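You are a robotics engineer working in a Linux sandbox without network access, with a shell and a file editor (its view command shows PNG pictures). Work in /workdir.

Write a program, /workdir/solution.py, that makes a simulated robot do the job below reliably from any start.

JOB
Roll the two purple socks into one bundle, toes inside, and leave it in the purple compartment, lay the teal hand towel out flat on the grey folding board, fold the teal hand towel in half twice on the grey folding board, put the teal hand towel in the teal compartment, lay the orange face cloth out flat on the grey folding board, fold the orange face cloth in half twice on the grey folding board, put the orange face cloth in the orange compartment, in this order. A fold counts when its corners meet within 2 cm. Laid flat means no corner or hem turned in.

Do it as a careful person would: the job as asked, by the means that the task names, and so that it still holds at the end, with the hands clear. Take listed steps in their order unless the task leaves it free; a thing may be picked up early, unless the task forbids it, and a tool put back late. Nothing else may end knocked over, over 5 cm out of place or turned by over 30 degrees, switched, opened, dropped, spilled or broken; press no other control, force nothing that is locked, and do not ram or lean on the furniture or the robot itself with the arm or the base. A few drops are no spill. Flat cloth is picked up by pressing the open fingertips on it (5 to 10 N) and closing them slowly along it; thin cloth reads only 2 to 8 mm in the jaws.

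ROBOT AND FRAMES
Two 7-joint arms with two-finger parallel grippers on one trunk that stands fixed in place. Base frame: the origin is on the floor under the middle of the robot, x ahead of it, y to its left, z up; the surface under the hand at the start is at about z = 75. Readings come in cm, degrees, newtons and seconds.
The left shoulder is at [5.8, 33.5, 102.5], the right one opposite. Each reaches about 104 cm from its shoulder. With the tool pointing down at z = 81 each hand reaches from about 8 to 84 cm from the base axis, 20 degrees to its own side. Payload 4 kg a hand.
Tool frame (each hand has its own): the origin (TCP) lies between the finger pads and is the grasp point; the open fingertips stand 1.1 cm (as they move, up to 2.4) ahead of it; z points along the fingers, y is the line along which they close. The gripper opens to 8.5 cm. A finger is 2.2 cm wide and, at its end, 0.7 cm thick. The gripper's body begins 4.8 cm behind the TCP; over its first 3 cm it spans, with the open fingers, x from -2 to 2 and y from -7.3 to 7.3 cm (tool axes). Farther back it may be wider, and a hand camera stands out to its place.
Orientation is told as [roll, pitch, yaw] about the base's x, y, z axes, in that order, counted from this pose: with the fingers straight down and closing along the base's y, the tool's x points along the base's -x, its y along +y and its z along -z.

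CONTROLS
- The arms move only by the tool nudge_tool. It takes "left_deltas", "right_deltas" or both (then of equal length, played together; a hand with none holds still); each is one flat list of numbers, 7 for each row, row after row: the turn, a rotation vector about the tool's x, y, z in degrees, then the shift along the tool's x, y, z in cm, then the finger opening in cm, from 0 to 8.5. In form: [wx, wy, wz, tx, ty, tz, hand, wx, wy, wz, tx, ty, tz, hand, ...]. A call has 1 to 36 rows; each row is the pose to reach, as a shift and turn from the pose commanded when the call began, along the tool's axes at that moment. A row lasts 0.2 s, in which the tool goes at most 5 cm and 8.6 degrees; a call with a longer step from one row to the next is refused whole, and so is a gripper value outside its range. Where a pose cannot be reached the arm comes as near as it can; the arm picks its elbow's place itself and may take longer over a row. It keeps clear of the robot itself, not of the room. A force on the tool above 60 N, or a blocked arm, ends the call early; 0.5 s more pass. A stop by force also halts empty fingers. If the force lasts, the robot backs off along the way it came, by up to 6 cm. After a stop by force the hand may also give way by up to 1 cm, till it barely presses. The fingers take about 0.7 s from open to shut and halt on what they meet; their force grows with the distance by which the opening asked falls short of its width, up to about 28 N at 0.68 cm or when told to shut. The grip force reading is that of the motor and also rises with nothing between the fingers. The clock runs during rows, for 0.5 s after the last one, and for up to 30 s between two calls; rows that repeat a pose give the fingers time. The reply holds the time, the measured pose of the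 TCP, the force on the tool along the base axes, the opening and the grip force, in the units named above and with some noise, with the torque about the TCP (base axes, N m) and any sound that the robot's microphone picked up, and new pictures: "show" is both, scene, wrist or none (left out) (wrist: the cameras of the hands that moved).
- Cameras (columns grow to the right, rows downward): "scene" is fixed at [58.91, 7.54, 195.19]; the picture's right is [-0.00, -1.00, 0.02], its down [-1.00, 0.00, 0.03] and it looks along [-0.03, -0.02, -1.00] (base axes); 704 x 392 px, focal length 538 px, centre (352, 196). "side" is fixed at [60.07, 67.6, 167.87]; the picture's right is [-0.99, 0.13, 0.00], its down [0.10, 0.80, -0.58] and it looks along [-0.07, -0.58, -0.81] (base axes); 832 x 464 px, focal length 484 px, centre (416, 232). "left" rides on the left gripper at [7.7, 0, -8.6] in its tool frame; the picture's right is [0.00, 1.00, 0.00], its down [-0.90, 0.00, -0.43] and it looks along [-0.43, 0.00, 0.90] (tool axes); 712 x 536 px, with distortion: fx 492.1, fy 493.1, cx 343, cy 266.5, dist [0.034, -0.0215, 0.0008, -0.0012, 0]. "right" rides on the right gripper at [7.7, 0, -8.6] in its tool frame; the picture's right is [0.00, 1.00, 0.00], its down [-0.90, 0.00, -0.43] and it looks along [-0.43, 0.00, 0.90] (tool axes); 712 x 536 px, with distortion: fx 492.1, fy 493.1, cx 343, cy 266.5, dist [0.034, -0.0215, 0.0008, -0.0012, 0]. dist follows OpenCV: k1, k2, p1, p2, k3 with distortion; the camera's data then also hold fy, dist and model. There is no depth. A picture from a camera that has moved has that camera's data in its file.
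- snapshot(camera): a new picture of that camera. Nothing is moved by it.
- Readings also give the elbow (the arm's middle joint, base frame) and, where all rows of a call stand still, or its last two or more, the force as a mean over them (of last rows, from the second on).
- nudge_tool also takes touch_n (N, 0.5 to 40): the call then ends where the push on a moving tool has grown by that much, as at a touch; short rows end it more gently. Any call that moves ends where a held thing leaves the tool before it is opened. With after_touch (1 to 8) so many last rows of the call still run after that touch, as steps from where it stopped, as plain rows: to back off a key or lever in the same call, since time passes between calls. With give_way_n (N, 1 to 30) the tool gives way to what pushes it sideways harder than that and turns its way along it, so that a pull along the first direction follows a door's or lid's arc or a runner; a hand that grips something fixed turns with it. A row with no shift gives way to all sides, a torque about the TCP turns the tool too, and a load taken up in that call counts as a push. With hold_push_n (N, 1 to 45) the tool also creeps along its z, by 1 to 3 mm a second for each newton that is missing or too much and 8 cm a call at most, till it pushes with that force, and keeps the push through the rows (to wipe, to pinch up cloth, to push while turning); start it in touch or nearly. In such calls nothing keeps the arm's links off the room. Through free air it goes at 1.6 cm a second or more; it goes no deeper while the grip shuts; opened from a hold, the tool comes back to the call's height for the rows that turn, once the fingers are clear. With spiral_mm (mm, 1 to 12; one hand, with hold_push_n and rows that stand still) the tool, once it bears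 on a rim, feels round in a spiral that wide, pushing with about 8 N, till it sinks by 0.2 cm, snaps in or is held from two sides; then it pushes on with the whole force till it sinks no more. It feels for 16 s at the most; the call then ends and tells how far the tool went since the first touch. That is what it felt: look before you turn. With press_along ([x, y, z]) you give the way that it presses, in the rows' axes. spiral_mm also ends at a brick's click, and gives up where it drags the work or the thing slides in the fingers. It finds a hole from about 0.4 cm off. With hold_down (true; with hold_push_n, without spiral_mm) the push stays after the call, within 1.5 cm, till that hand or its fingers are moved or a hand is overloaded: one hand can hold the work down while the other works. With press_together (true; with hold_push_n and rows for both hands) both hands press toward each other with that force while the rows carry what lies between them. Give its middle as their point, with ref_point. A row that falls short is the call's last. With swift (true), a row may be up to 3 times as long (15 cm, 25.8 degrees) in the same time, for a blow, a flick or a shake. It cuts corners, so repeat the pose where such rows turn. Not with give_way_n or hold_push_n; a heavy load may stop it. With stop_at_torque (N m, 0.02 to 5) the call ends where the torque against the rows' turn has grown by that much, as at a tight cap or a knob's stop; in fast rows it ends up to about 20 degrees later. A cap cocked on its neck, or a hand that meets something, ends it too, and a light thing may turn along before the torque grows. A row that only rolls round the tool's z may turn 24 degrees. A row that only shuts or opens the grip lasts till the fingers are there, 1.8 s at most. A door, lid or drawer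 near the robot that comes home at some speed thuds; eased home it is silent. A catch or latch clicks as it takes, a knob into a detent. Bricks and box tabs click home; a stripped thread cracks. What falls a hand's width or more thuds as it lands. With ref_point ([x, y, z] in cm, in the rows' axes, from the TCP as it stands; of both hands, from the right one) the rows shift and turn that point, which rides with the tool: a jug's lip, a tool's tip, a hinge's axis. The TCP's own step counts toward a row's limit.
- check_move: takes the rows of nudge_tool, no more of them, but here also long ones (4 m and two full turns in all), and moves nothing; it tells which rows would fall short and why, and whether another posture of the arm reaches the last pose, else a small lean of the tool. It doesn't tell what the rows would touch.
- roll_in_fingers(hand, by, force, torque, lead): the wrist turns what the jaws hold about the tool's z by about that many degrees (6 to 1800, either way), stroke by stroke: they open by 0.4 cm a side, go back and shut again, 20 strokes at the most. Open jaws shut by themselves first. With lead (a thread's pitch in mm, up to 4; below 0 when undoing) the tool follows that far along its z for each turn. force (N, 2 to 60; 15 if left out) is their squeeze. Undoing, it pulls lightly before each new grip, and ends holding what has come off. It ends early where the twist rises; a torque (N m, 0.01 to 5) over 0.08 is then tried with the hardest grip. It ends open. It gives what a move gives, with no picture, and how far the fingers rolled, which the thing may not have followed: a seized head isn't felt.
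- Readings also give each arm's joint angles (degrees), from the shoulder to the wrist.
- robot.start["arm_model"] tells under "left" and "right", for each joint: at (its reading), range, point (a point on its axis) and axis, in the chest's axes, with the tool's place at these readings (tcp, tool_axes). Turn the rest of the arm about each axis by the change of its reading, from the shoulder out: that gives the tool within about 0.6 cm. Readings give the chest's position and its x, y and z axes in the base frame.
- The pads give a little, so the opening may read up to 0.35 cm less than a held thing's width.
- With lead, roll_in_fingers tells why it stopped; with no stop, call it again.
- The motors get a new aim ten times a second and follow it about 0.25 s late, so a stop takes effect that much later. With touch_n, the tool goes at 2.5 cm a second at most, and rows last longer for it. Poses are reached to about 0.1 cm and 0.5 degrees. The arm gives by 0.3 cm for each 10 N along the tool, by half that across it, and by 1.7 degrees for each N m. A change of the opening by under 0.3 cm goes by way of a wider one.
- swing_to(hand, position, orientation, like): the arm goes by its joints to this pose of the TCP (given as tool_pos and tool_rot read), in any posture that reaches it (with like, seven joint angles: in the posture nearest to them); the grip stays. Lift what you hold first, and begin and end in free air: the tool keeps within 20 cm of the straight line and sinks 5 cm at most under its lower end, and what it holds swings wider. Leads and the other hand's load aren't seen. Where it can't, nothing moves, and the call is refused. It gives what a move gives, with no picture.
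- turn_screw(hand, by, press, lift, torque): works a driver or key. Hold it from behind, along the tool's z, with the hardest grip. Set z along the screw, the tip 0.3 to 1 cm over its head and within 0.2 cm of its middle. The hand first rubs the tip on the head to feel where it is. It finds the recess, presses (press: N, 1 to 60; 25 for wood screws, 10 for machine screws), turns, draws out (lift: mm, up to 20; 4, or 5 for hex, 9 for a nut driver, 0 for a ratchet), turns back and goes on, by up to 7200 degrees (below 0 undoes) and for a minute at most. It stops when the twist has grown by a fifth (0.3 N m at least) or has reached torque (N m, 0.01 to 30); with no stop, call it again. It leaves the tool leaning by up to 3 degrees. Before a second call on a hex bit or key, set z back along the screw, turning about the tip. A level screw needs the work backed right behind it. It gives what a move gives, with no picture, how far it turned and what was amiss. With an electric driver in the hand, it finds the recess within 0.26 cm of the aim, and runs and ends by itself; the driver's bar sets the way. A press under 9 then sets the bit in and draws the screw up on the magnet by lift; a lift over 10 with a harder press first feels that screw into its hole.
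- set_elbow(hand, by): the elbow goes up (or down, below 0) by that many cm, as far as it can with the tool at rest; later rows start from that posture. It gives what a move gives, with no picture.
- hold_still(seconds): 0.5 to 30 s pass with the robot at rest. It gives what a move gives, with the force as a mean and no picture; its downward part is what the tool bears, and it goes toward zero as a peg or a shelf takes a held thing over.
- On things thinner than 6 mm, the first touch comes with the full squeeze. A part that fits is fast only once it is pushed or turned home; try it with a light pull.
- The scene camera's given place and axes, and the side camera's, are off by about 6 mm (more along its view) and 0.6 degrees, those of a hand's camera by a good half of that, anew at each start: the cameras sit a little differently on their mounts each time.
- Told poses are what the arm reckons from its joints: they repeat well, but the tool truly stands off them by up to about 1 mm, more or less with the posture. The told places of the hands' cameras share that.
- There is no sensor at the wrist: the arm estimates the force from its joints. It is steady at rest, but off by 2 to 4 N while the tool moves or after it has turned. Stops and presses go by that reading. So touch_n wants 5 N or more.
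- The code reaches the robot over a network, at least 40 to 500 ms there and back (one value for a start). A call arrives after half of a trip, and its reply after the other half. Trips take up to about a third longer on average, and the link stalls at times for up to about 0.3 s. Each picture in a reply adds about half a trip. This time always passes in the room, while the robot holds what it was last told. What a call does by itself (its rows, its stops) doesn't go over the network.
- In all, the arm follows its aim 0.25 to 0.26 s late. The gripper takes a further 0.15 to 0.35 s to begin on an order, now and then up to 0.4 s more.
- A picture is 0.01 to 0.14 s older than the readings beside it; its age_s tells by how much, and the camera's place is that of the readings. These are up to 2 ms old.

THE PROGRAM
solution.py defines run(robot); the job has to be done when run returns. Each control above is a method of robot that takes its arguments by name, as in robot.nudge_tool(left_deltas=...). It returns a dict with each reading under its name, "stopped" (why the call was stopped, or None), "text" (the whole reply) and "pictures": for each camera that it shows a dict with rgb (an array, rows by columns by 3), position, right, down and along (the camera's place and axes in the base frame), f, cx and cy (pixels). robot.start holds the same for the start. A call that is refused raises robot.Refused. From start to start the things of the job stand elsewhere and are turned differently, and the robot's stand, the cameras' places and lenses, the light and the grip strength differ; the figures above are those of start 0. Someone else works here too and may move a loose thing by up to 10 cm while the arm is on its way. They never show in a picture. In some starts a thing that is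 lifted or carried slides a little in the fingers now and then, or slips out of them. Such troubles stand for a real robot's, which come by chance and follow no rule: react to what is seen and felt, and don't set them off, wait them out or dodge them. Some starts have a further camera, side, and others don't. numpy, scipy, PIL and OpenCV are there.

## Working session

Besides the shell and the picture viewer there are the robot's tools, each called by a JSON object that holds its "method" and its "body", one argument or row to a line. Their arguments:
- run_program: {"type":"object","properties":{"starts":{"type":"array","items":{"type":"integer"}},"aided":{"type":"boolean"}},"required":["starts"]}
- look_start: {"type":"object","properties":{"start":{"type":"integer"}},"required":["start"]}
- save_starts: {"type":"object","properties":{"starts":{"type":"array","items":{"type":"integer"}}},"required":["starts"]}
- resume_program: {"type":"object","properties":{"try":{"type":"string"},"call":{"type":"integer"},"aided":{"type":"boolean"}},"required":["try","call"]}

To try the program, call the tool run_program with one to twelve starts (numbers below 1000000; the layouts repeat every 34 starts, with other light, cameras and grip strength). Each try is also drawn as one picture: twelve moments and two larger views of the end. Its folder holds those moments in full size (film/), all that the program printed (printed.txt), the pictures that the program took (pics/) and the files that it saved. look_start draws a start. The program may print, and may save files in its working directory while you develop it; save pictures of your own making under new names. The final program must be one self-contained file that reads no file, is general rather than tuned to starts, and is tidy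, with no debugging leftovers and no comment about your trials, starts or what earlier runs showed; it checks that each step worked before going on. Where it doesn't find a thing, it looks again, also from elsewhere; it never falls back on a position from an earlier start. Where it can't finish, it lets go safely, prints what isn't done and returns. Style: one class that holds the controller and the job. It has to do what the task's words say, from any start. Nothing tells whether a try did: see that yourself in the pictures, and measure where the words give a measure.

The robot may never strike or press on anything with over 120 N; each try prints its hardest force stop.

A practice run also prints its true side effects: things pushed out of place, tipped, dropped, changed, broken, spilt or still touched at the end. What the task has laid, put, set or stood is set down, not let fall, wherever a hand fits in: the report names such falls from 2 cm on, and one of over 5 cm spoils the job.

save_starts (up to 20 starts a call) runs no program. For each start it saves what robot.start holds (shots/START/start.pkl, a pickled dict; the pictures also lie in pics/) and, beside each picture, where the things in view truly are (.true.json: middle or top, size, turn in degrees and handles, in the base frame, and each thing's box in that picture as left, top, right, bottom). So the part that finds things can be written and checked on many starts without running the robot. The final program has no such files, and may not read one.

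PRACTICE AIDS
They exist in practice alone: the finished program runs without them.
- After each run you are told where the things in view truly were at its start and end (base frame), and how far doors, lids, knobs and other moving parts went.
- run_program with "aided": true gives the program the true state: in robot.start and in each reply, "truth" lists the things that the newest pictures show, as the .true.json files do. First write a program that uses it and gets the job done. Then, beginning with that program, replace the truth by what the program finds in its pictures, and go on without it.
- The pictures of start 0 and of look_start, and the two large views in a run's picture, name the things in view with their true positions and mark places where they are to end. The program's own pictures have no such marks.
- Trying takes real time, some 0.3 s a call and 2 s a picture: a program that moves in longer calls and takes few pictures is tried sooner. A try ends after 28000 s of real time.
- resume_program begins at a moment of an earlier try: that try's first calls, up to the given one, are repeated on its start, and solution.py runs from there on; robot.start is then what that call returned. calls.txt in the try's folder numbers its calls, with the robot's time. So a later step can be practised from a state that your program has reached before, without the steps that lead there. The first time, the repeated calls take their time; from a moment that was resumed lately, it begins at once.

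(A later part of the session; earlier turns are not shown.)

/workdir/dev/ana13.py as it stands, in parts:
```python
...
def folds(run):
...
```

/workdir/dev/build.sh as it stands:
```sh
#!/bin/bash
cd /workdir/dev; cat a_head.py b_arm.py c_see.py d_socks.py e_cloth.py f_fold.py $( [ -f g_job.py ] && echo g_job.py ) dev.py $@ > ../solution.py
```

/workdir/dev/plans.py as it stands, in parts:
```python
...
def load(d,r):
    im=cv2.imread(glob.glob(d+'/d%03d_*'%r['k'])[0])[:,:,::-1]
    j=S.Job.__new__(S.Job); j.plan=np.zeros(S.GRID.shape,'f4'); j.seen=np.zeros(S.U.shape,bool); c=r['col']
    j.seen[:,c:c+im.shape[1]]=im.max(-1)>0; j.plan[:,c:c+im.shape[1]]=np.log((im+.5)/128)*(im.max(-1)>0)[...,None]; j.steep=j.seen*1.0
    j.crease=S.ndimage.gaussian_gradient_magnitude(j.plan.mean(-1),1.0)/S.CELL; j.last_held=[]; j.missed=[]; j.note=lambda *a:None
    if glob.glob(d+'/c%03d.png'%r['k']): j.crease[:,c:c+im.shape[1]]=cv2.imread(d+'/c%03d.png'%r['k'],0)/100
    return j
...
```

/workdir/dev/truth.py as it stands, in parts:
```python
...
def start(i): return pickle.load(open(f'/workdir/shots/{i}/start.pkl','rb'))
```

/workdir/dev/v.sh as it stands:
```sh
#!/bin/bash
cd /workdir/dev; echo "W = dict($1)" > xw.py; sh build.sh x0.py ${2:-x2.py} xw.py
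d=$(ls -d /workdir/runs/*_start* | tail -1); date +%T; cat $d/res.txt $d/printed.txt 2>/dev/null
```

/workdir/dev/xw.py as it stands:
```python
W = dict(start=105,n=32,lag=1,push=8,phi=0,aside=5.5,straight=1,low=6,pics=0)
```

```bash
/workdir/dev/v.sh "start=105,n=32,lag=1,push=8,phi=0,aside=5.5,straight=1,low=6,pics=0"; cd /workdir/dev; python3 ana28.py 016 | head -70
```

```text
21:56:19
{'start': 108, 'n': 32, 'lag': 1, 'push': 8, 'phi': 0, 'aside': 5.5, 'straight': 1, 'low': 6, 'pics': 0}
close    tip in 6.6 z 1.2 o 1.40 F [ 2 -5  7] | in  2.6  2.7  3.2  5.3 | side -2.2 -1.9 -1.1  0.2 | z  2.4  3.0  3.7  6.2 | gap 4.33 duv [[-0.3, 0.1], [-1.0, 0.7], [-2.2, 2.9]]
end      tip in -2.8 z 9.3 o 5.18 F [ 0  0 -2] | in -4.4 -5.1 -4.8 -4.8 | side -0.3 -0.7 -0.2  0.3 | z  0.2  0.6  1.1  2.1 | gap 1.42 duv [[0.4, -0.7], [-0.1, -0.4], [-0.6, -0.4]]
o 1.0 17 h2.8 13o060 1 m pz0.72 o1.76 1.60 d (-0.3,-0.1,-0.4,-0.3,-1.1, 0.1) 1.3>1.6 e1.4 OFF
o 1.0 17 h2.8 14o015 1 m pz0.77 o1.12 1.08 d ( 0.0,-0.5,-0.1, 0.2,-0.4, 0.2) 1.5>1.5 e1.6 
o 1.0 17 h2.8 16o054 3 m pz0.90 o1.17 1.12 d ( 1.1,-0.4, 0.8,-0.2, 0.9,-0.5) 2.0>2.6 e1.1 
o 1.0 17 h3.6 04o012 2 m pz0.70 o1.17 1.17 d (-0.0,-0.7,-0.1,-0.2,-0.5, 0.1) 1.4>1.9 e1.9 
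o 1.0 17 h3.6 04o012 4 B pz0.51 o1.23 1.20 d (-0.5, 0.2,-0.6, 0.6,-0.9, 0.8) 2.2>2.8 e2.1 
o 1.0 17 h3.6 13o012 2 m pz0.60 o1.36 1.27 d ( 0.9,-0.2, 0.5, 0.5, 0.3, 0.5) 1.4>2.2 e1.7 
o 1.0 26 h3.6 04o055 1 m pz0.62 o1.23 1.20 d ( 0.7,-0.5, 0.6, 0.0, 0.4, 0.1) 1.8>2.0 e2.1 
o 1.0 26 h3.6 16o010 2 m pz0.82 o1.17 1.12 d ( 0.3,-0.1, 0.2, 0.0, 0.2,-0.1) 2.0>1.9 e1.4 
o 1.3 17 h2.8 14o050 2 B pz0.65 o1.23 1.20 d ( 0.8, 0.0, 0.5, 0.3, 0.2, 0.3) 2.6>2.5 e1.9 
o 1.3 17 h2.8 16o010 4 B pz0.83 o1.17 1.17 d ( 0.2,-0.3, 0.1,-0.1, 0.0,-0.2) 2.0>2.0 e1.6 
o 1.3 17 h2.8 16o054 2 m pz0.90 o1.08 1.03 d (-0.3,-0.6,-0.1,-0.4, 0.1,-0.6) 2.1>2.0 e1.8 
o 1.3 17 h3.6 16o054 1 m pz0.92 o1.03 1.03 d ( 0.9, 0.0, 0.4,-0.0, 0.0, 0.2) 1.7>2.1 e2.0 
o 1.3 26 h2.8 14o015 3 m pz0.61 o1.27 1.23 d (-1.6,-0.2,-2.4,-0.3,-2.2,-0.1) 2.2>3.6 e2.1 
o 1.3 26 h2.8 16o010 1 m pz0.81 o1.12 1.08 d (-0.3,-0.1, 0.4, 0.3,-0.3,-0.1) 1.9>2.0 e1.6 
o 1.3 26 h3.6 04o055 3 m pz0.63 o1.20 1.17 d ( 0.1, 0.2,-0.2, 0.5,-0.3, 0.5) 2.2>2.6 e2.0 
o 1.3 26 h3.6 04o055 4 B pz0.62 o1.17 1.11 d (-0.5,-0.0,-1.0, 0.1,-1.1, 0.3) 2.6>3.2 e2.5 
o 1.3 26 h3.6 13o060 2 m pz0.61 o1.33 1.20 d (-0.1,-0.9,-0.7,-0.2,-0.3, 0.1) 1.6>2.6 e2.4 
o 1.3 26 h3.6 13o060 3 B pz0.67 o1.23 1.12 d (-0.4,-0.9,-0.8,-0.2,-0.8,-0.1) 2.6>3.5 e1.1 
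o 1.3 26 h3.6 14o050 1 m pz0.70 o1.08 1.04 d (-0.3,-1.7,-1.2,-1.0,-1.3,-1.0) 1.8>2.6 e1.9 
o 1.7 17 h2.8 04o012 1 m pz0.79 o1.41 1.35 d ( 0.9,-0.3, 0.2, 0.0, 0.2, 0.0) 1.5>1.4 e1.3 
o 1.7 17 h2.8 10o016 1 B pz0.78 o1.37 1.32 d (-0.0,-0.3,-0.4,-0.2,-0.4, 0.0) 2.3>2.5 e2.2 
o 1.7 17 h3.6 04o012 3 m pz0.82 o1.20 1.17 d ( 0.4,-0.2, 0.4, 0.0, 0.1, 0.1) 1.9>2.2 e2.1 
o 1.7 17 h3.6 16o010 3 m pz0.86 o1.12 1.12 d (-0.1,-0.0,-0.5,-0.0,-0.2, 0.4) 1.9>2.0 e1.4 
o 1.7 26 h2.8 13o012 1 m pz0.70 o1.27 1.27 d (-0.0,-0.3,-0.2, 0.2,-0.7,-0.0) 1.5>1.4 e0.9 
o 1.7 26 h2.8 13o012 4 B pz0.70 o1.33 1.27 d (-0.6, 0.4,-0.8,-0.0,-0.8, 0.7) 2.6>3.0 e2.2 
o 1.7 26 h3.6 04o055 2 m pz0.83 o1.20 1.17 d ( 0.2,-0.4, 0.1, 0.1,-0.1, 0.2) 2.0>2.2 e2.0 
o 1.7 26 h3.6 13o012 3 m pz0.75 o1.33 1.27 d (-0.6,-0.3,-0.5,-0.1,-0.5, 0.2) 2.2>2.6 e2.2 
o 1.7 26 h3.6 14o015 2 m pz0.87 o1.16 1.16 d (-0.4, 0.2,-0.4, 0.7,-1.1, 0.8) 1.5>2.2 e1.8 
o 1.7 26 h3.6 16o054 4 B pz1.00 o1.12 1.08 d ( 0.7, 0.1, 0.5, 0.2, 0.2, 0.0) 2.6>3.0 e1.8 
t 1.0 17 h2.8 08t008 1 m pz0.83 o1.22 1.19 d (-0.9,-0.7,-1.6,-0.7,-2.3,-1.0) 1.2>2.5 e1.1 
t 1.0 17 h2.8 11t007 1 m pz0.61 o1.13 1.08 d (-0.1,-0.4,-0.1,-0.5,-0.9,-0.7) 1.0>1.5 e0.7 
t 1.0 17 h3.6 11t058 1 m pz0.70 o1.15 1.13 d (-0.4,-1.0,-1.0,-0.7,-1.4,-0.6) 1.2>2.1 e1.2 OFF
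t 1.0 17 h3.6 11t058 2 m pz0.76 o1.13 1.08 d (-0.1, 0.1,-0.6,-0.1,-0.6,-0.2) 2.1>2.8 e1.1 
t 1.0 17 h3.6 21t041 2 m pz0.55 o1.34 1.28 d ( 0.6,-0.3, 0.1,-0.2, 0.6,-0.3) 1.5>1.9 e1.1 
t 1.0 26 h2.8 21t010 1 B pz0.63 o1.12 1.09 d (-1.4,-1.3,-1.9,-1.1,-2.4,-1.6) 2.6>3.1 e2.5 
t 1.0 26 h3.6 05t009 1 m pz0.76 o1.02 0.99 d (-0.8,-1.2,-1.8,-1.0,-2.9,-1.0) 1.8>4.6 e1.5 
t 1.0 26 h3.6 09t010 2 m pz0.85 o1.27 1.25 d (-0.3,-0.2,-0.3,-0.4,-0.2,-0.4) 1.5>2.0 e1.2 
t 1.3 17 h3.6 08t039 1 m pz0.88 o1.08 1.04 d (-0.4,-0.4,-1.7,-0.7,-1.9,-1.0) 1.6>2.8 e1.1 OFF
t 1.3 17 h3.6 11t007 2 m pz0.85 o1.24 1.15 d ( 0.1, 0.5,-0.1, 0.1,-0.6, 0.3) 1.5>1.5 e0.7 
t 1.3 26 h2.8 05t034 1 m pz0.87 o1.09 0.99 d (-1.2,-1.3,-1.9,-1.3,-2.6,-1.6) 1.3>2.9 e1.1 OFF
t 1.3 26 h2.8 09t010 3 m pz0.85 o1.27 1.25 d ( 0.0,-0.2,-0.3,-0.3,-0.5,-0.3) 2.0>2.4 e1.2 
t 1.3 26 h2.8 11t007 3 m pz0.73 o1.24 1.15 d ( 0.2,-0.6, 0.5,-0.9, 0.4,-0.7) 1.5>2.1 e0.7 
t 1.3 26 h2.8 11t007 4 B pz0.94 o2.44 1.13 d ( 0.0,-0.2, 0.0,-0.9,-0.1,-0.7) 2.1>3.0 e1.1 
t 1.3 26 h3.6 08t008 2 B pz0.81 o1.22 1.19 d ( 0.3,-0.4, 0.0,-0.1,-0.2,-0.1) 2.5>2.7 e1.9 
t 1.3 26 h3.6 08t069 1 m pz0.70 o1.30 1.22 d ( 0.4,-1.4,-0.2,-0.8,-0.7,-0.9) 1.1>2.1 e1.2 
t 1.3 26 h3.6 21t041 3 m pz0.63 o1.31 1.28 d ( 1.2,-1.8, 1.7,-1.9, 1.5,-2.1) 1.9>4.2 e1.3 
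t 1.7 17 h2.8 08t069 3 B pz0.77 o1.22 1.15 d ( 0.2,-0.4,-0.3,-0.6,-0.2,-0.8) 2.4>2.9 e0.9 
t 1.7 17 h2.8 09t010 1 m pz0.82 o1.20 1.17 d ( 0.3,-0.2, 0.1,-0.1,-1.0,-0.6) 2.0>1.5 e1.2 
t 1.7 17 h2.8 11t058 3 B pz0.87 o1.13 1.08 d ( 0.0,-0.2,-0.3,-0.2,-0.4,-0.3) 2.8>3.2 e1.1 
t 1.7 17 h3.6 08t069 2 m pz0.77 o1.30 1.19 d ( 0.1,-0.4,-0.4,-0.5,-0.3,-0.8) 2.1>2.4 e1.1 
t 1.7 17 h3.6 12t013 1 m pz0.91 o0.99 0.96 d (-1.1,-0.3,-1.8,-0.5,-2.5,-0.7) 1.5>2.9 e0.9 
t 1.7 17 h3.6 15t024 1 m pz0.85 o1.12 1.09 d (-0.2,-0.7,-0.7,-0.9,-1.2,-1.0) 1.8>2.8 e1.5 
t 1.7 17 h3.6 21t041 1 m pz0.74 o1.25 1.22 d ( 0.4,-1.1, 0.1,-0.5,-0.1,-1.0) 1.2>1.5 e1.0 
t 1.7 26 h2.8 08t039 2 B pz0.96 o1.08 1.04 d ( 0.1,-0.3,-0.9, 0.3,-1.4, 0.0) 2.8>3.5 e0.9 
t 1.7 26 h2.8 09t010 4 B pz0.88 o1.20 1.17 d ( 0.0, 0.1,-0.3,-0.9,-0.6,-0.8) 2.4>3.3 e0.8 
t 1.7 26 h2.8 12t013 2 B pz1.01 o1.06 0.99 d (-0.2,-0.4,-0.4,-0.5,-0.8,-0.7) 2.9>3.6 e0.7 
t 1.7 26 h2.8 15t024 2 B pz0.84 o1.12 1.04 d (-0.9,-1.0,-1.0,-1.0,-1.3,-1.4) 2.8>4.6 e1.5 
t 1.7 26 h3.6 05t034 2 B pz0.80 o1.12 1.02 d ( 0.1,-0.6,-0.6,-0.4,-0.7,-0.6) 2.9>3.6 e0.7 
```

```bash
cd /workdir; grep -n -E "#(8[3-9]|9[0-6])\]" runs/016_start108/log.txt | grep -v TRUE | cut -c1-230; python3 - <<'E'
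import pickle,glob
s=pickle.load(open(sorted(glob.glob('/workdir/shots/*/start.pkl'))[0],'rb'))
print([j['range'] for j in s['arm_model']['right']['joints']] if 'joints' in s['arm_model']['right'] else s['arm_model']['right'])
E
grep -h "BIN teal" runs/016_start108/log.txt; grep -l "wound\|swing" runs/016*/log.txt; grep -h -c "swing" runs/016*/log.txt
```

```text
166:[228.2 1248 #83]  . nudge swift,show 9 l [-1.4 36.3 26.9] F [-1  1 -1] o8.53 j -40,30,-35,80,-8,78,99 9 r [ -9.8 -14.6  24.9] F [0 0 0] o8.50 j -38,24,-61,102,-3,56,73
169:[228.2 1248 #83] PACKET est [-0.3 -0.  -0.8 -0.3 -1.1  0.4] gap 1.14
170:[228.2 1248 #83] PACKET tru [-1.2 -0.8 -1.6 -1.2 -2.5 -0.3] gap 2.52 at [ -9.9 -13.6   0.3]
171:[228.2 1248 #83] NOTE before
173:[230.8 1253 #84]  . nudge swift,show 7 r [-10.3 -12.7   9.2] F [1 0 1] o8.06 j -5,32,-42,115,35,36,71
174:[232.5 1258 #85]  . nudge  4 r [-10.2 -12.8   2.5] F [0 0 2] o8.14 j 2,38,-31,119,44,24,62
175:[233.9 1269 #86]  . nudge hold_push_n 4 r [-10.1 -12.8   2. ] F [0 0 4] o8.17 j 3,39,-30,119,45,23,61
176:[233.9 1269 #86] NOTE pressed
178:[238.6 1307 #87]  . nudge hold_push_n,show 14 r [ -7.8 -10.8   3. ] F [0 2 7] o1.22 j 28,34,8,131,49,-16,56
179:[238.6 1307 #87] NOTE pinched
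181:[243.2 1344 #88]  . nudge  13 r [-2.5 -2.6 23. ] F [ 1  1 -2] o1.19 j 52,18,28,102,155,-37,-59
182:[243.2 1344 #88] NOTE hanging
184:[250.7 1406 #89]  . nudge show 34 r [  5.3 -48.7   5.3] F [1 2 1] o1.19 j -20,45,18,94,126,-50,26
185:[250.7 1406 #89] NOTE put
187:[253.0 1424 #90]  . nudge show 6 r [  3.8 -50.1   5.6] F [ 0  0 -1] o5.26 j -22,44,19,94,126,-51,28
188:[253.0 1424 #90] NOTE opened
190:[254.7 1432 #91]  . nudge  5 r [  2.1 -51.8  11.6] F [ 1  0 -2] o5.18 j -22,38,22,93,131,-58,24
191:[257.2 1438 #92]  . nudge swift,show 7 l [-1.3 36.3 27. ] F [-3  0 -4] o8.53 j -40,30,-35,80,-8,78,99 7 r [  4.7 -52.5  29. ] F [1 1 0] o8.53 j -19,47,41,45,131,-111,-46
192:[262.8 1445 #93]  . swing hand,position,orientation,like 0 r [ 19.1 -51.2  35.7] F [-8  0 -3] o8.39 j 20,40,80,88,90,-61,2
193:[262.8 1445 #93]    ! stopped (right hand): the force on the tool passed its limit at 67 N (the readings are from after the stop); the commanded pose is now the measured one
194:[265.3 1450 #94]  . nudge show 9 l [-1.3 36.2 26.9] F [-2 -2 -1] o8.53 j -40,30,-35,80,-8,77,99 9 r [  4.9 -52.3  29.2] F [1 0 0] o8.53 j -15,51,58,43,119,-117,-44
197:[265.3 1450 #94] STOWED est [-0.3 -0.1 -1.9 -0.3 -1.1  0.3] gap 1.93
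198:[265.3 1450 #94] STOWED tru [-0.9 -1.2 -1.6 -1.3 -2.7 -0.4] gap 2.73 at [  3.8 -51.   -0.3]
199:[268.0 1455 #95]  . nudge swift,show 7 l [-2.1 21.3 27.9] F [-1  1 -2] o8.53 j -25,25,-37,85,-10,69,84 7 r [ -1.9 -21.3  28.1] F [ 0  1 -1] o8.53 j 24,24,42,87,138,-84,-65
200:[280.4 1470 #96]  . swing hand,position,orientation,like 0 r [ -2.  -21.2  27.9] F [ 2  0 -1] o8.53 j -27,25,-37,85,-10,70,86
{'at': [19.82, 23.49, -20.12, 76.4, 7.88, 81.47, 140.45], 'range': [[-175.0, 175.0], [-126.0, 126.0], [-175.0, 175.0], [2.0, 145.0], [-175.0, 175.0], [-117.0, 117.0], [-175.0, 175.0]], 'point': [[6.0, -33.0, -12.84], [6.18, -33.51, 0.0], [14.29, -31.26, 19.29], [21.78, -27.93, 38.68], [37.28, -14.3, 35.68], [45.35, -7.61, 34.11], [45.32, -7.57, 17.36]], 'axis': [[0.0, 0.0, 1.0], [-0.339, 0.9408, 0.0], [-0.375, -0.1351, -0.9171], [-0.6151, 0.7764, 0.1371], [-0.7623, -0.6301, 0.148], [-0.6369, 0.771, 0.0016], [0.0009, -0.0014, 1.0]], 'slides': [False, False, False, False, False, False, False], 'tcp': [45.31, -7.55, 3.16], 'tool_axes': [[-1.0, -0.0001, 0.0009], [-0.0001, 1.0, 0.0014], [-0.0009, 0.0014, -1.0]]}
[ 34.2   81 #14] BIN teal [  7.6 -40.4] [ -0.5 -25.1  -0.3 -55.6  15.7 -55.7  15.7 -25. ]
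runs/016_start104/log.txt
runs/016_start105/log.txt
runs/016_start108/log.txt
runs/016_start109/log.txt
runs/016_start110/log.txt
runs/016_start111/log.txt
runs/016_start112/log.txt
runs/016_start113/log.txt
runs/016_start114/log.txt
runs/016_start115/log.txt
runs/016_start116/log.txt
runs/016_start121/log.txt
6
8
10
3
5
10
3
2
6
4
9
3
```

```bash
cd /workdir/dev; cat ana29.py; python3 ana29.py 016 2>&1 | tail -45 | cut -c1-200
```

```text
from ana13 import *
A=[];B=[]
for run in sys.argv[1:]:
  for d,name,E in folds(run):
    K=np.array(E[0]['K']); F=[r for r in E if r['tag']=='first']; P=[r for r in E if r['tag']=='packet' and r['stage']=='f2' and r['est'] is not None]
    if not F: continue
    for k in (0,1):
        e=np.array(F[-1]['est']).reshape(4,2)[2*k]; t=F[-1]['c'][k,:2]; A.append(np.r_[k,K[k,:2]-t,e-t,len(F)-1,F[0]['c'][k,:2]-E[0]['c'][k,:2]])
    if P: t=P[-1]['c'][1,:2]; B.append(np.r_[K[1,:2]-t,np.array(P[-1]['est'])[0,:2]-t,len(P)-1])
A=np.array(A);B=np.array(B); np.set_printoptions(precision=2,suppress=True,linewidth=200)
for k in (0,1):
    a=A[A[:,0]==k]; print('end',k,len(a),'prior err',a[:,1:3].mean(0),a[:,1:3].std(0),'est err',a[:,3:5].mean(0),a[:,3:5].std(0),'moved in fold',a[:,6:].mean(0),a[:,6:].std(0))
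    print(a[np.argsort(-np.abs(a[:,1:5]).max(1))[:9]][:,1:])
print('packet',len(B),B.mean(0),B.std(0)); print(B[np.argsort(-np.abs(B[:,:4]).max(1))[:9]])
# shear from outline
X=[]
for run in sys.argv[1:]:
  for d,name,E in folds(run):
    Bf=[r for r in E if r['tag']=='before']; prev=None
    for j,b in enumerate(Bf):
        p=np.array(b['packet']); c=b['c'][[1,2,3,0]]; a=(p[:2].sum(0)-p[2:].sum(0)); a/=np.linalg.norm(a); n=np.cross([0,0,1],a); n*=np.sign(n@(p[1]-p[0]))
        row=np.r_[(c[3]-p[2])@a,(c[3]-p[3])@a,(c[3]-p[0])@n,(c[3]-p[3])@n,(p[1]-p[2])@a,(p[1]-p[0])@n,(c[3]-c[0])@a,(c[3]-c[0])@n]
        if j==1 or j==0: X.append(np.r_[name[2]=='t',j,row,(row-prev) if j else 0*row])
        prev=row
X=np.array(X); T=X[(X[:,0]==1)&(X[:,1]==1)]
print(T[np.argsort(T[:,16])][:,2:])
end 0 23 prior err [-0.47 -0.18] [0.48 0.15] est err [-0.16 -0.05] [0.52 0.15] moved in fold [-0.01  0.06] [0.27 0.14]
[[-0.98 -0.21 -2.04 -0.07  2.    0.09  0.3 ]
 [-1.68 -0.31 -0.52 -0.08  3.   -0.3  -0.2 ]
 [-1.51 -0.12 -0.66 -0.03  2.    0.5   0.2 ]
 [-0.95 -0.28 -0.46 -0.17  1.   -0.1  -0.1 ]
 [-0.8   0.16 -0.53  0.22  1.    0.4   0.3 ]
 [-0.74 -0.28 -0.02  0.03  1.   -0.2   0.2 ]
 [-0.74 -0.25 -0.58 -0.06  1.    0.5   0.3 ]
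 [-0.62 -0.15 -0.46  0.02  1.    0.4   0.11]
 [-0.59 -0.3  -0.17  0.16  2.    0.09  0.1 ]]
end 1 23 prior err [-0.16  0.14] [0.62 0.28] est err [-0.08  0.06] [0.45 0.27] moved in fold [ 0.07 -0.11] [0.43 0.17]
[[-1.74  0.9  -1.03 -0.3   2.    1.   -0.39]
 [-0.36  0.29 -1.29  0.37  1.    0.2  -0.2 ]
 [ 1.2   0.55 -0.06  0.45  2.    0.    0.  ]
 [-1.03  0.24 -0.33  0.03  3.    1.2  -0.4 ]
 [-1.02  0.37 -0.8   0.42  1.    0.8  -0.6 ]
 [ 0.64 -0.4   0.38 -0.32  1.   -0.2   0.01]
 [ 0.32  0.14  0.62  0.24  1.   -0.1   0.  ]
 [-0.55  0.43 -0.4   0.43  0.   -0.1  -0.1 ]
 [ 0.54 -0.16 -0.    0.    2.   -0.2  -0.1 ]]
packet 22 [-0.03  0.17 -0.05  0.14  0.36] [0.59 0.24 0.47 0.26 0.71]
[[-0.36  0.29 -1.29  0.37  1.  ]
 [ 1.2   0.65 -0.06  0.55  0.  ]
 [ 1.04 -0.31  0.46 -0.24  3.  ]
 [-1.03  0.24 -0.33  0.03  0.  ]
 [-1.02  0.47 -0.8   0.52  0.  ]
 [ 0.84 -0.07  0.3   0.09  1.  ]
 [ 0.48 -0.11 -0.78 -0.25  0.  ]
 [ 0.32  0.24  0.62  0.34  0.  ]
 [-0.55  0.43 -0.4   0.43  0.  ]]
[[12.59 12.94 18.11 17.78 12.59 18.84 -0.5   0.6   0.14  0.97  0.48 -0.37 -0.44  0.46  0.14  0.96]
 [11.51 12.92 18.09 18.36 11.7  18.25  0.79  0.66  0.    0.98  0.64  0.43  0.3  -0.39  0.56  1.05]
 [11.5  11.65 19.47 18.84 11.69 19.93  0.75  0.94 -0.27  0.09  0.14 -0.07 -0.98 -0.16  0.85  0.74]
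 [12.23 12.02 19.31 18.1  11.88 20.55  1.    0.08  0.52  0.37  0.48  0.25 -0.73 -0.07  1.    0.68]
 [12.39 12.59 19.75 19.65 12.85 19.54  2.5   1.2   0.55 -0.02 -0.06 -0.1   0.61 -0.11  1.23  0.88]
 [11.38 11.39 17.94 18.37 11.21 18.56  2.08  0.5   0.11  0.44 -0.04 -0.09 -0.27  0.    1.37  0.68]
 [11.37 10.93 19.04 18.47 12.54 19.73  1.38  1.03  1.24 -0.21  0.4   0.24  1.26 -0.02  1.87  1.11]
 [12.42 12.92 18.62 18.3  12.68 18.71  2.47  0.48  0.8   0.31  1.54  0.87  1.05  0.35  2.24  1.17]
 [10.58 12.31 19.76 19.35 10.6  20.34  1.93  1.73 -1.24  0.11  0.29  0.44 -2.04  0.1   2.31  0.92]
 [11.33 11.32 19.48 18.74 11.91 19.79  1.97  1.35  0.77  0.54  0.34 -0.16  0.24 -0.04  2.56  1.67]]
```

```bash
cd /workdir/dev; cat ana13.py | head -30; cat > ana30.py <<'E'
from ana13 import *
np.set_printoptions(precision=1,suppress=True,linewidth=200)
for run in sys.argv[1:]:
  for d,name,E in folds(run):
    K=np.array(E[0]['K']); R=[r for r in E if r['stage']=='f1' and r['tag'] in('pinched','put','opened','first')]
    if len(R)<4: continue
    for k in (0,1):
        c0=E[0]['c'][k]; row=[r['c'][k,0]-c0[0] for r in R]
        if np.abs(row).max()>0.55 or abs(K[k,0]-c0[0])>.7: print(name,k,'K-true %.1f z %.1f'%(K[k,0]-c0[0],c0[2]),'far err %.1f'%(K[3-k,0]-E[0]['c'][3-k,0]),'len %.1f'%np.linalg.norm(c0-E[0]['c'][3-k]),[r['tag'][:3] for r in R[:4]],np.array(row))
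E
python3 ana30.py 015 016 | grep -v "^[0-9][0-9][to]...  " | tail -40
```

```text
import sys,json,glob,numpy as np
def f(a): return '('+','.join('%4.1f'%x for x in a)+')'
def folds(run):
    for d in sorted(glob.glob('/workdir/runs/%s_start*'%run)):
        R=[r for r in map(json.loads,open(d+'/data.jsonl')) if r['true']]
        idx=[i for i,r in enumerate(R) if r['tag']=='flat']+[len(R)]
        for a,b in zip(idx,idx[1:]):
            K=np.array(R[a]['K']); c0=np.array(R[a]['true'][0]['c']); order=[int(np.argmin(np.linalg.norm(c0-k,axis=1))) for k in K]
            if len(set(order))<4: print('bad order'); continue
            E=[r for r in R[a:b] if r['stage'] in('f1','f2','stow','mock') or r is R[a]]
            for r in E: r['c']=np.array(r['true'][0]['c'])[order]
            yield d,d[-2:]+R[a]['what'][0]+'%03d'%R[a]['k'],E
if __name__=='__main__':
  A=[];B=[]
  for d,name,E in folds(sys.argv[1]):
    F=[r for r in E if r['tag']=='first']; late=[r for r in E if r['tag']=='late' and r['stage']=='f1']; put=[r for r in E if r['tag']=='put' and r['stage']=='f1']
    if not F: print(name,'no first',[ (round(x['opening']['left'],2),round(x['opening']['right'],2)) for x in late+put]); continue
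    K=np.array(E[0]['K']); n=K[0]-K[1]; n/=np.linalg.norm(n); a=np.cross(n,[0,0,1]); L=lambda q:np.array([q@a,q@n])
    for k,h,lo,up in((0,'left',0,3),(1,'right',1,2)):
        s=name+' '+h[0]+' o%.2f %.2f'%(late[0]['opening'][h],put[0]['opening'][h])
        for r in F:
            e=np.c_[np.array(r['est']).reshape(4,2),np.zeros(4)][2*k:2*k+2]
            s+=' | '+f(L(r['c'][up]-r['c'][lo]))+' e'+f(L(e[1]-e[0]))
        A.append(np.r_[name[2]=='t',k,L(F[0]['c'][up]-F[0]['c'][lo])]); B.append(np.r_[name[2]=='t',k,L(F[-1]['c'][up]-F[-1]['c'][lo])])
        print(s)
  for X in (np.array(A),np.array(B)):
    for t in (0,1):
      for k in (0,1):
        m=X[(X[:,0]==t)&(X[:,1]==k)][:,2:]; print(t,k,len(m),np.round(np.median(m,0),2),np.round(np.subtract(*np.percentile(m,[84,16],axis=0))/2,2))
02o008 1 K-true -0.6 z 1.6 far err -0.1 len 23.7 ['pin', 'put', 'ope', 'fir'] [ 0.   0.  -0.1 -0.7 -0.6 -0.4]
02o052 0 K-true -0.1 z 0.3 far err 0.1 len 24.7 ['pin', 'put', 'ope', 'fir'] [0.4 0.4 0.4 0.4 0.5 0.8]
02o052 1 K-true -0.1 z 0.7 far err 0.0 len 24.7 ['pin', 'put', 'ope', 'fir'] [0.1 0.  0.  0.  0.9 1.3]
02o086 1 K-true -0.3 z 1.3 far err -0.1 len 24.9 ['pin', 'put', 'ope', 'fir'] [0.6 0.6 0.3 0.3 0.4]
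03t008 0 K-true -0.4 z 1.1 far err 0.5 len 22.7 ['pin', 'put', 'ope', 'fir'] [ 0.  -0.2 -0.2 -0.2 -1.2 -1.3]
03t047 0 K-true -0.2 z 0.9 far err 0.2 len 24.5 ['pin', 'put', 'ope', 'fir'] [-0.1 -0.1  0.   0.   0.6  1.1  1.1]
03t047 1 K-true -0.1 z 0.9 far err 0.2 len 24.1 ['pin', 'put', 'ope', 'fir'] [0.6 0.6 0.6 0.6 1.4 1.7 1.7]
03t079 1 K-true 0.0 z 0.6 far err 0.2 len 24.6 ['pin', 'put', 'ope', 'fir'] [0.8 0.7 0.7 0.7 0.7]
03t109 0 K-true -0.2 z 0.3 far err 0.3 len 24.7 ['pin', 'put', 'ope', 'fir'] [0.6 0.6 0.6 0.6 0.5]
07o040 0 K-true -0.1 z 0.3 far err 0.2 len 24.2 ['pin', 'put', 'ope', 'fir'] [0.7 0.6 0.6 0.6 0.7]
91o011 1 K-true -0.0 z 0.5 far err 0.0 len 25.0 ['pin', 'put', 'ope', 'fir'] [1.2 1.2 1.2 1.2]
94t013 1 K-true 0.1 z 0.9 far err 0.4 len 24.3 ['pin', 'put', 'ope', 'fir'] [0.9 1.  0.9 0.9 1. ]
94t047 0 K-true 0.1 z 0.5 far err 0.0 len 24.6 ['pin', 'put', 'ope', 'fir'] [0.8 0.8 0.8 0.8]
94t078 1 K-true -0.3 z 1.7 far err 0.4 len 23.7 ['pin', 'put', 'ope', 'fir'] [ 0.1  0.  -0.1 -0.4 -0.9 -0.8]
95o043 0 K-true -0.1 z 0.5 far err 0.1 len 24.8 ['pin', 'put', 'ope', 'fir'] [0.6 0.6 0.6 0.6 0.7 0.7 0.7 0.7]
95o095 0 K-true -0.2 z 0.8 far err 0.1 len 24.8 ['pin', 'put', 'ope', 'fir'] [0.8 0.7 0.7 0.7]
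96t050 0 K-true -0.7 z 1.9 far err 0.1 len 23.7 ['pin', 'put', 'ope', 'fir'] [ 0.   0.  -0.3 -0.3  0.6  1. ]
96t050 1 K-true -0.5 z 1.2 far err 0.1 len 24.5 ['pin', 'put', 'ope', 'fir'] [ 0.   0.  -0.2 -0.2 -0.6 -0.7]
97o077 1 K-true -0.1 z 0.5 far err -0.1 len 25.0 ['pin', 'put', 'ope', 'fir'] [0.6 0.6 0.6 0.6 0.6]
98t040 0 K-true -0.8 z 2.1 far err 0.1 len 22.9 ['pin', 'put', 'ope', 'fir'] [ 0.   0.  -0.4 -0.4]
98t101 1 K-true -0.7 z 2.0 far err 0.1 len 23.9 ['pin', 'put', 'ope', 'fir'] [ 0.  -0.2 -1.  -1.  -1. ]
99t088 1 K-true 0.1 z 0.2 far err 0.1 len 24.2 ['pin', 'put', 'ope', 'fir'] [ 0.  -0.1 -0.1 -0.1 -0.9 -1.4 -2.1 -2.4]
04o012 0 K-true -0.1 z 1.1 far err -0.1 len 24.4 ['pin', 'put', 'ope', 'fir'] [-0.1 -0.1 -0.3 -0.3  1.2  2.   1.6]
04o012 1 K-true 0.2 z 0.2 far err 0.3 len 25.0 ['pin', 'put', 'ope', 'fir'] [1.2 1.2 1.2 1.2 1.2 1.2 1.2]
04o055 0 K-true 0.3 z 0.2 far err 0.0 len 24.8 ['pin', 'put', 'ope', 'fir'] [0.2 0.2 0.2 0.2 0.6 0.6]
04o055 1 K-true 0.1 z 0.8 far err 0.2 len 24.8 ['pin', 'put', 'ope', 'fir'] [0.1 0.1 0.1 0.1 0.6 0.6]
08t008 1 K-true -0.6 z 2.1 far err 0.0 len 23.2 ['pin', 'put', 'ope', 'fir'] [ 0.1  0.1 -0.6 -0.6]
08t039 1 K-true -0.3 z 0.9 far err -0.1 len 24.3 ['pin', 'put', 'ope', 'fir'] [ 0.   0.  -0.1 -0.1 -0.8]
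08t069 0 K-true -0.4 z 0.7 far err 0.3 len 23.7 ['pin', 'put', 'ope', 'fir'] [-0.1 -0.1 -0.1 -0.1  0.6]
09t010 0 K-true -0.1 z 0.6 far err 0.2 len 24.9 ['pin', 'put', 'ope', 'fir'] [0.4 0.6 0.5 0.5 0.7 1.4]
10o016 1 K-true -0.3 z 1.5 far err 0.1 len 24.3 ['pin', 'put', 'ope', 'fir'] [-0.1 -0.1 -0.2 -0.2 -1. ]
11t058 1 K-true -0.2 z 0.3 far err -0.1 len 25.0 ['pin', 'put', 'ope', 'fir'] [0.8 0.8 0.8 0.8 0.8]
11t093 0 K-true -0.2 z 0.3 far err 0.1 len 24.8 ['pin', 'put', 'ope', 'fir'] [0.4 0.4 0.4 0.4 0.6]
13o060 0 K-true -0.0 z 0.3 far err 0.2 len 24.6 ['pin', 'put', 'ope', 'fir'] [0.1 0.1 0.1 0.1 0.6 0.6]
13o060 1 K-true 1.4 z 0.5 far err 0.0 len 24.6 ['pin', 'put', 'ope', 'fir'] [0.  0.  0.  0.  0.2 0.2]
15t010 0 K-true -0.4 z 1.6 far err 0.5 len 24.0 ['pin', 'put', 'ope', 'fir'] [ 0.4  0.4 -0.   0.1  0.1  0.6]
15t010 1 K-true -0.5 z 0.7 far err -0.1 len 24.4 ['pin', 'put', 'ope', 'fir'] [1.  0.9 1.  1.  1.2 1.2]
21t010 0 K-true -0.3 z 1.0 far err 0.1 len 24.1 ['pin', 'put', 'ope', 'fir'] [-0.1 -0.1 -0.1 -0.1 -0.6 -0.6]
21t010 1 K-true -0.3 z 2.0 far err 0.3 len 23.6 ['pin', 'put', 'ope', 'fir'] [-0.1  0.1 -0.2 -0.2 -0.5 -0.8]
21t041 1 K-true 0.0 z 1.1 far err 0.2 len 24.6 ['pin', 'put', 'ope', 'fir'] [0.8 0.8 0.7 0.7 0.7 0.4]
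```

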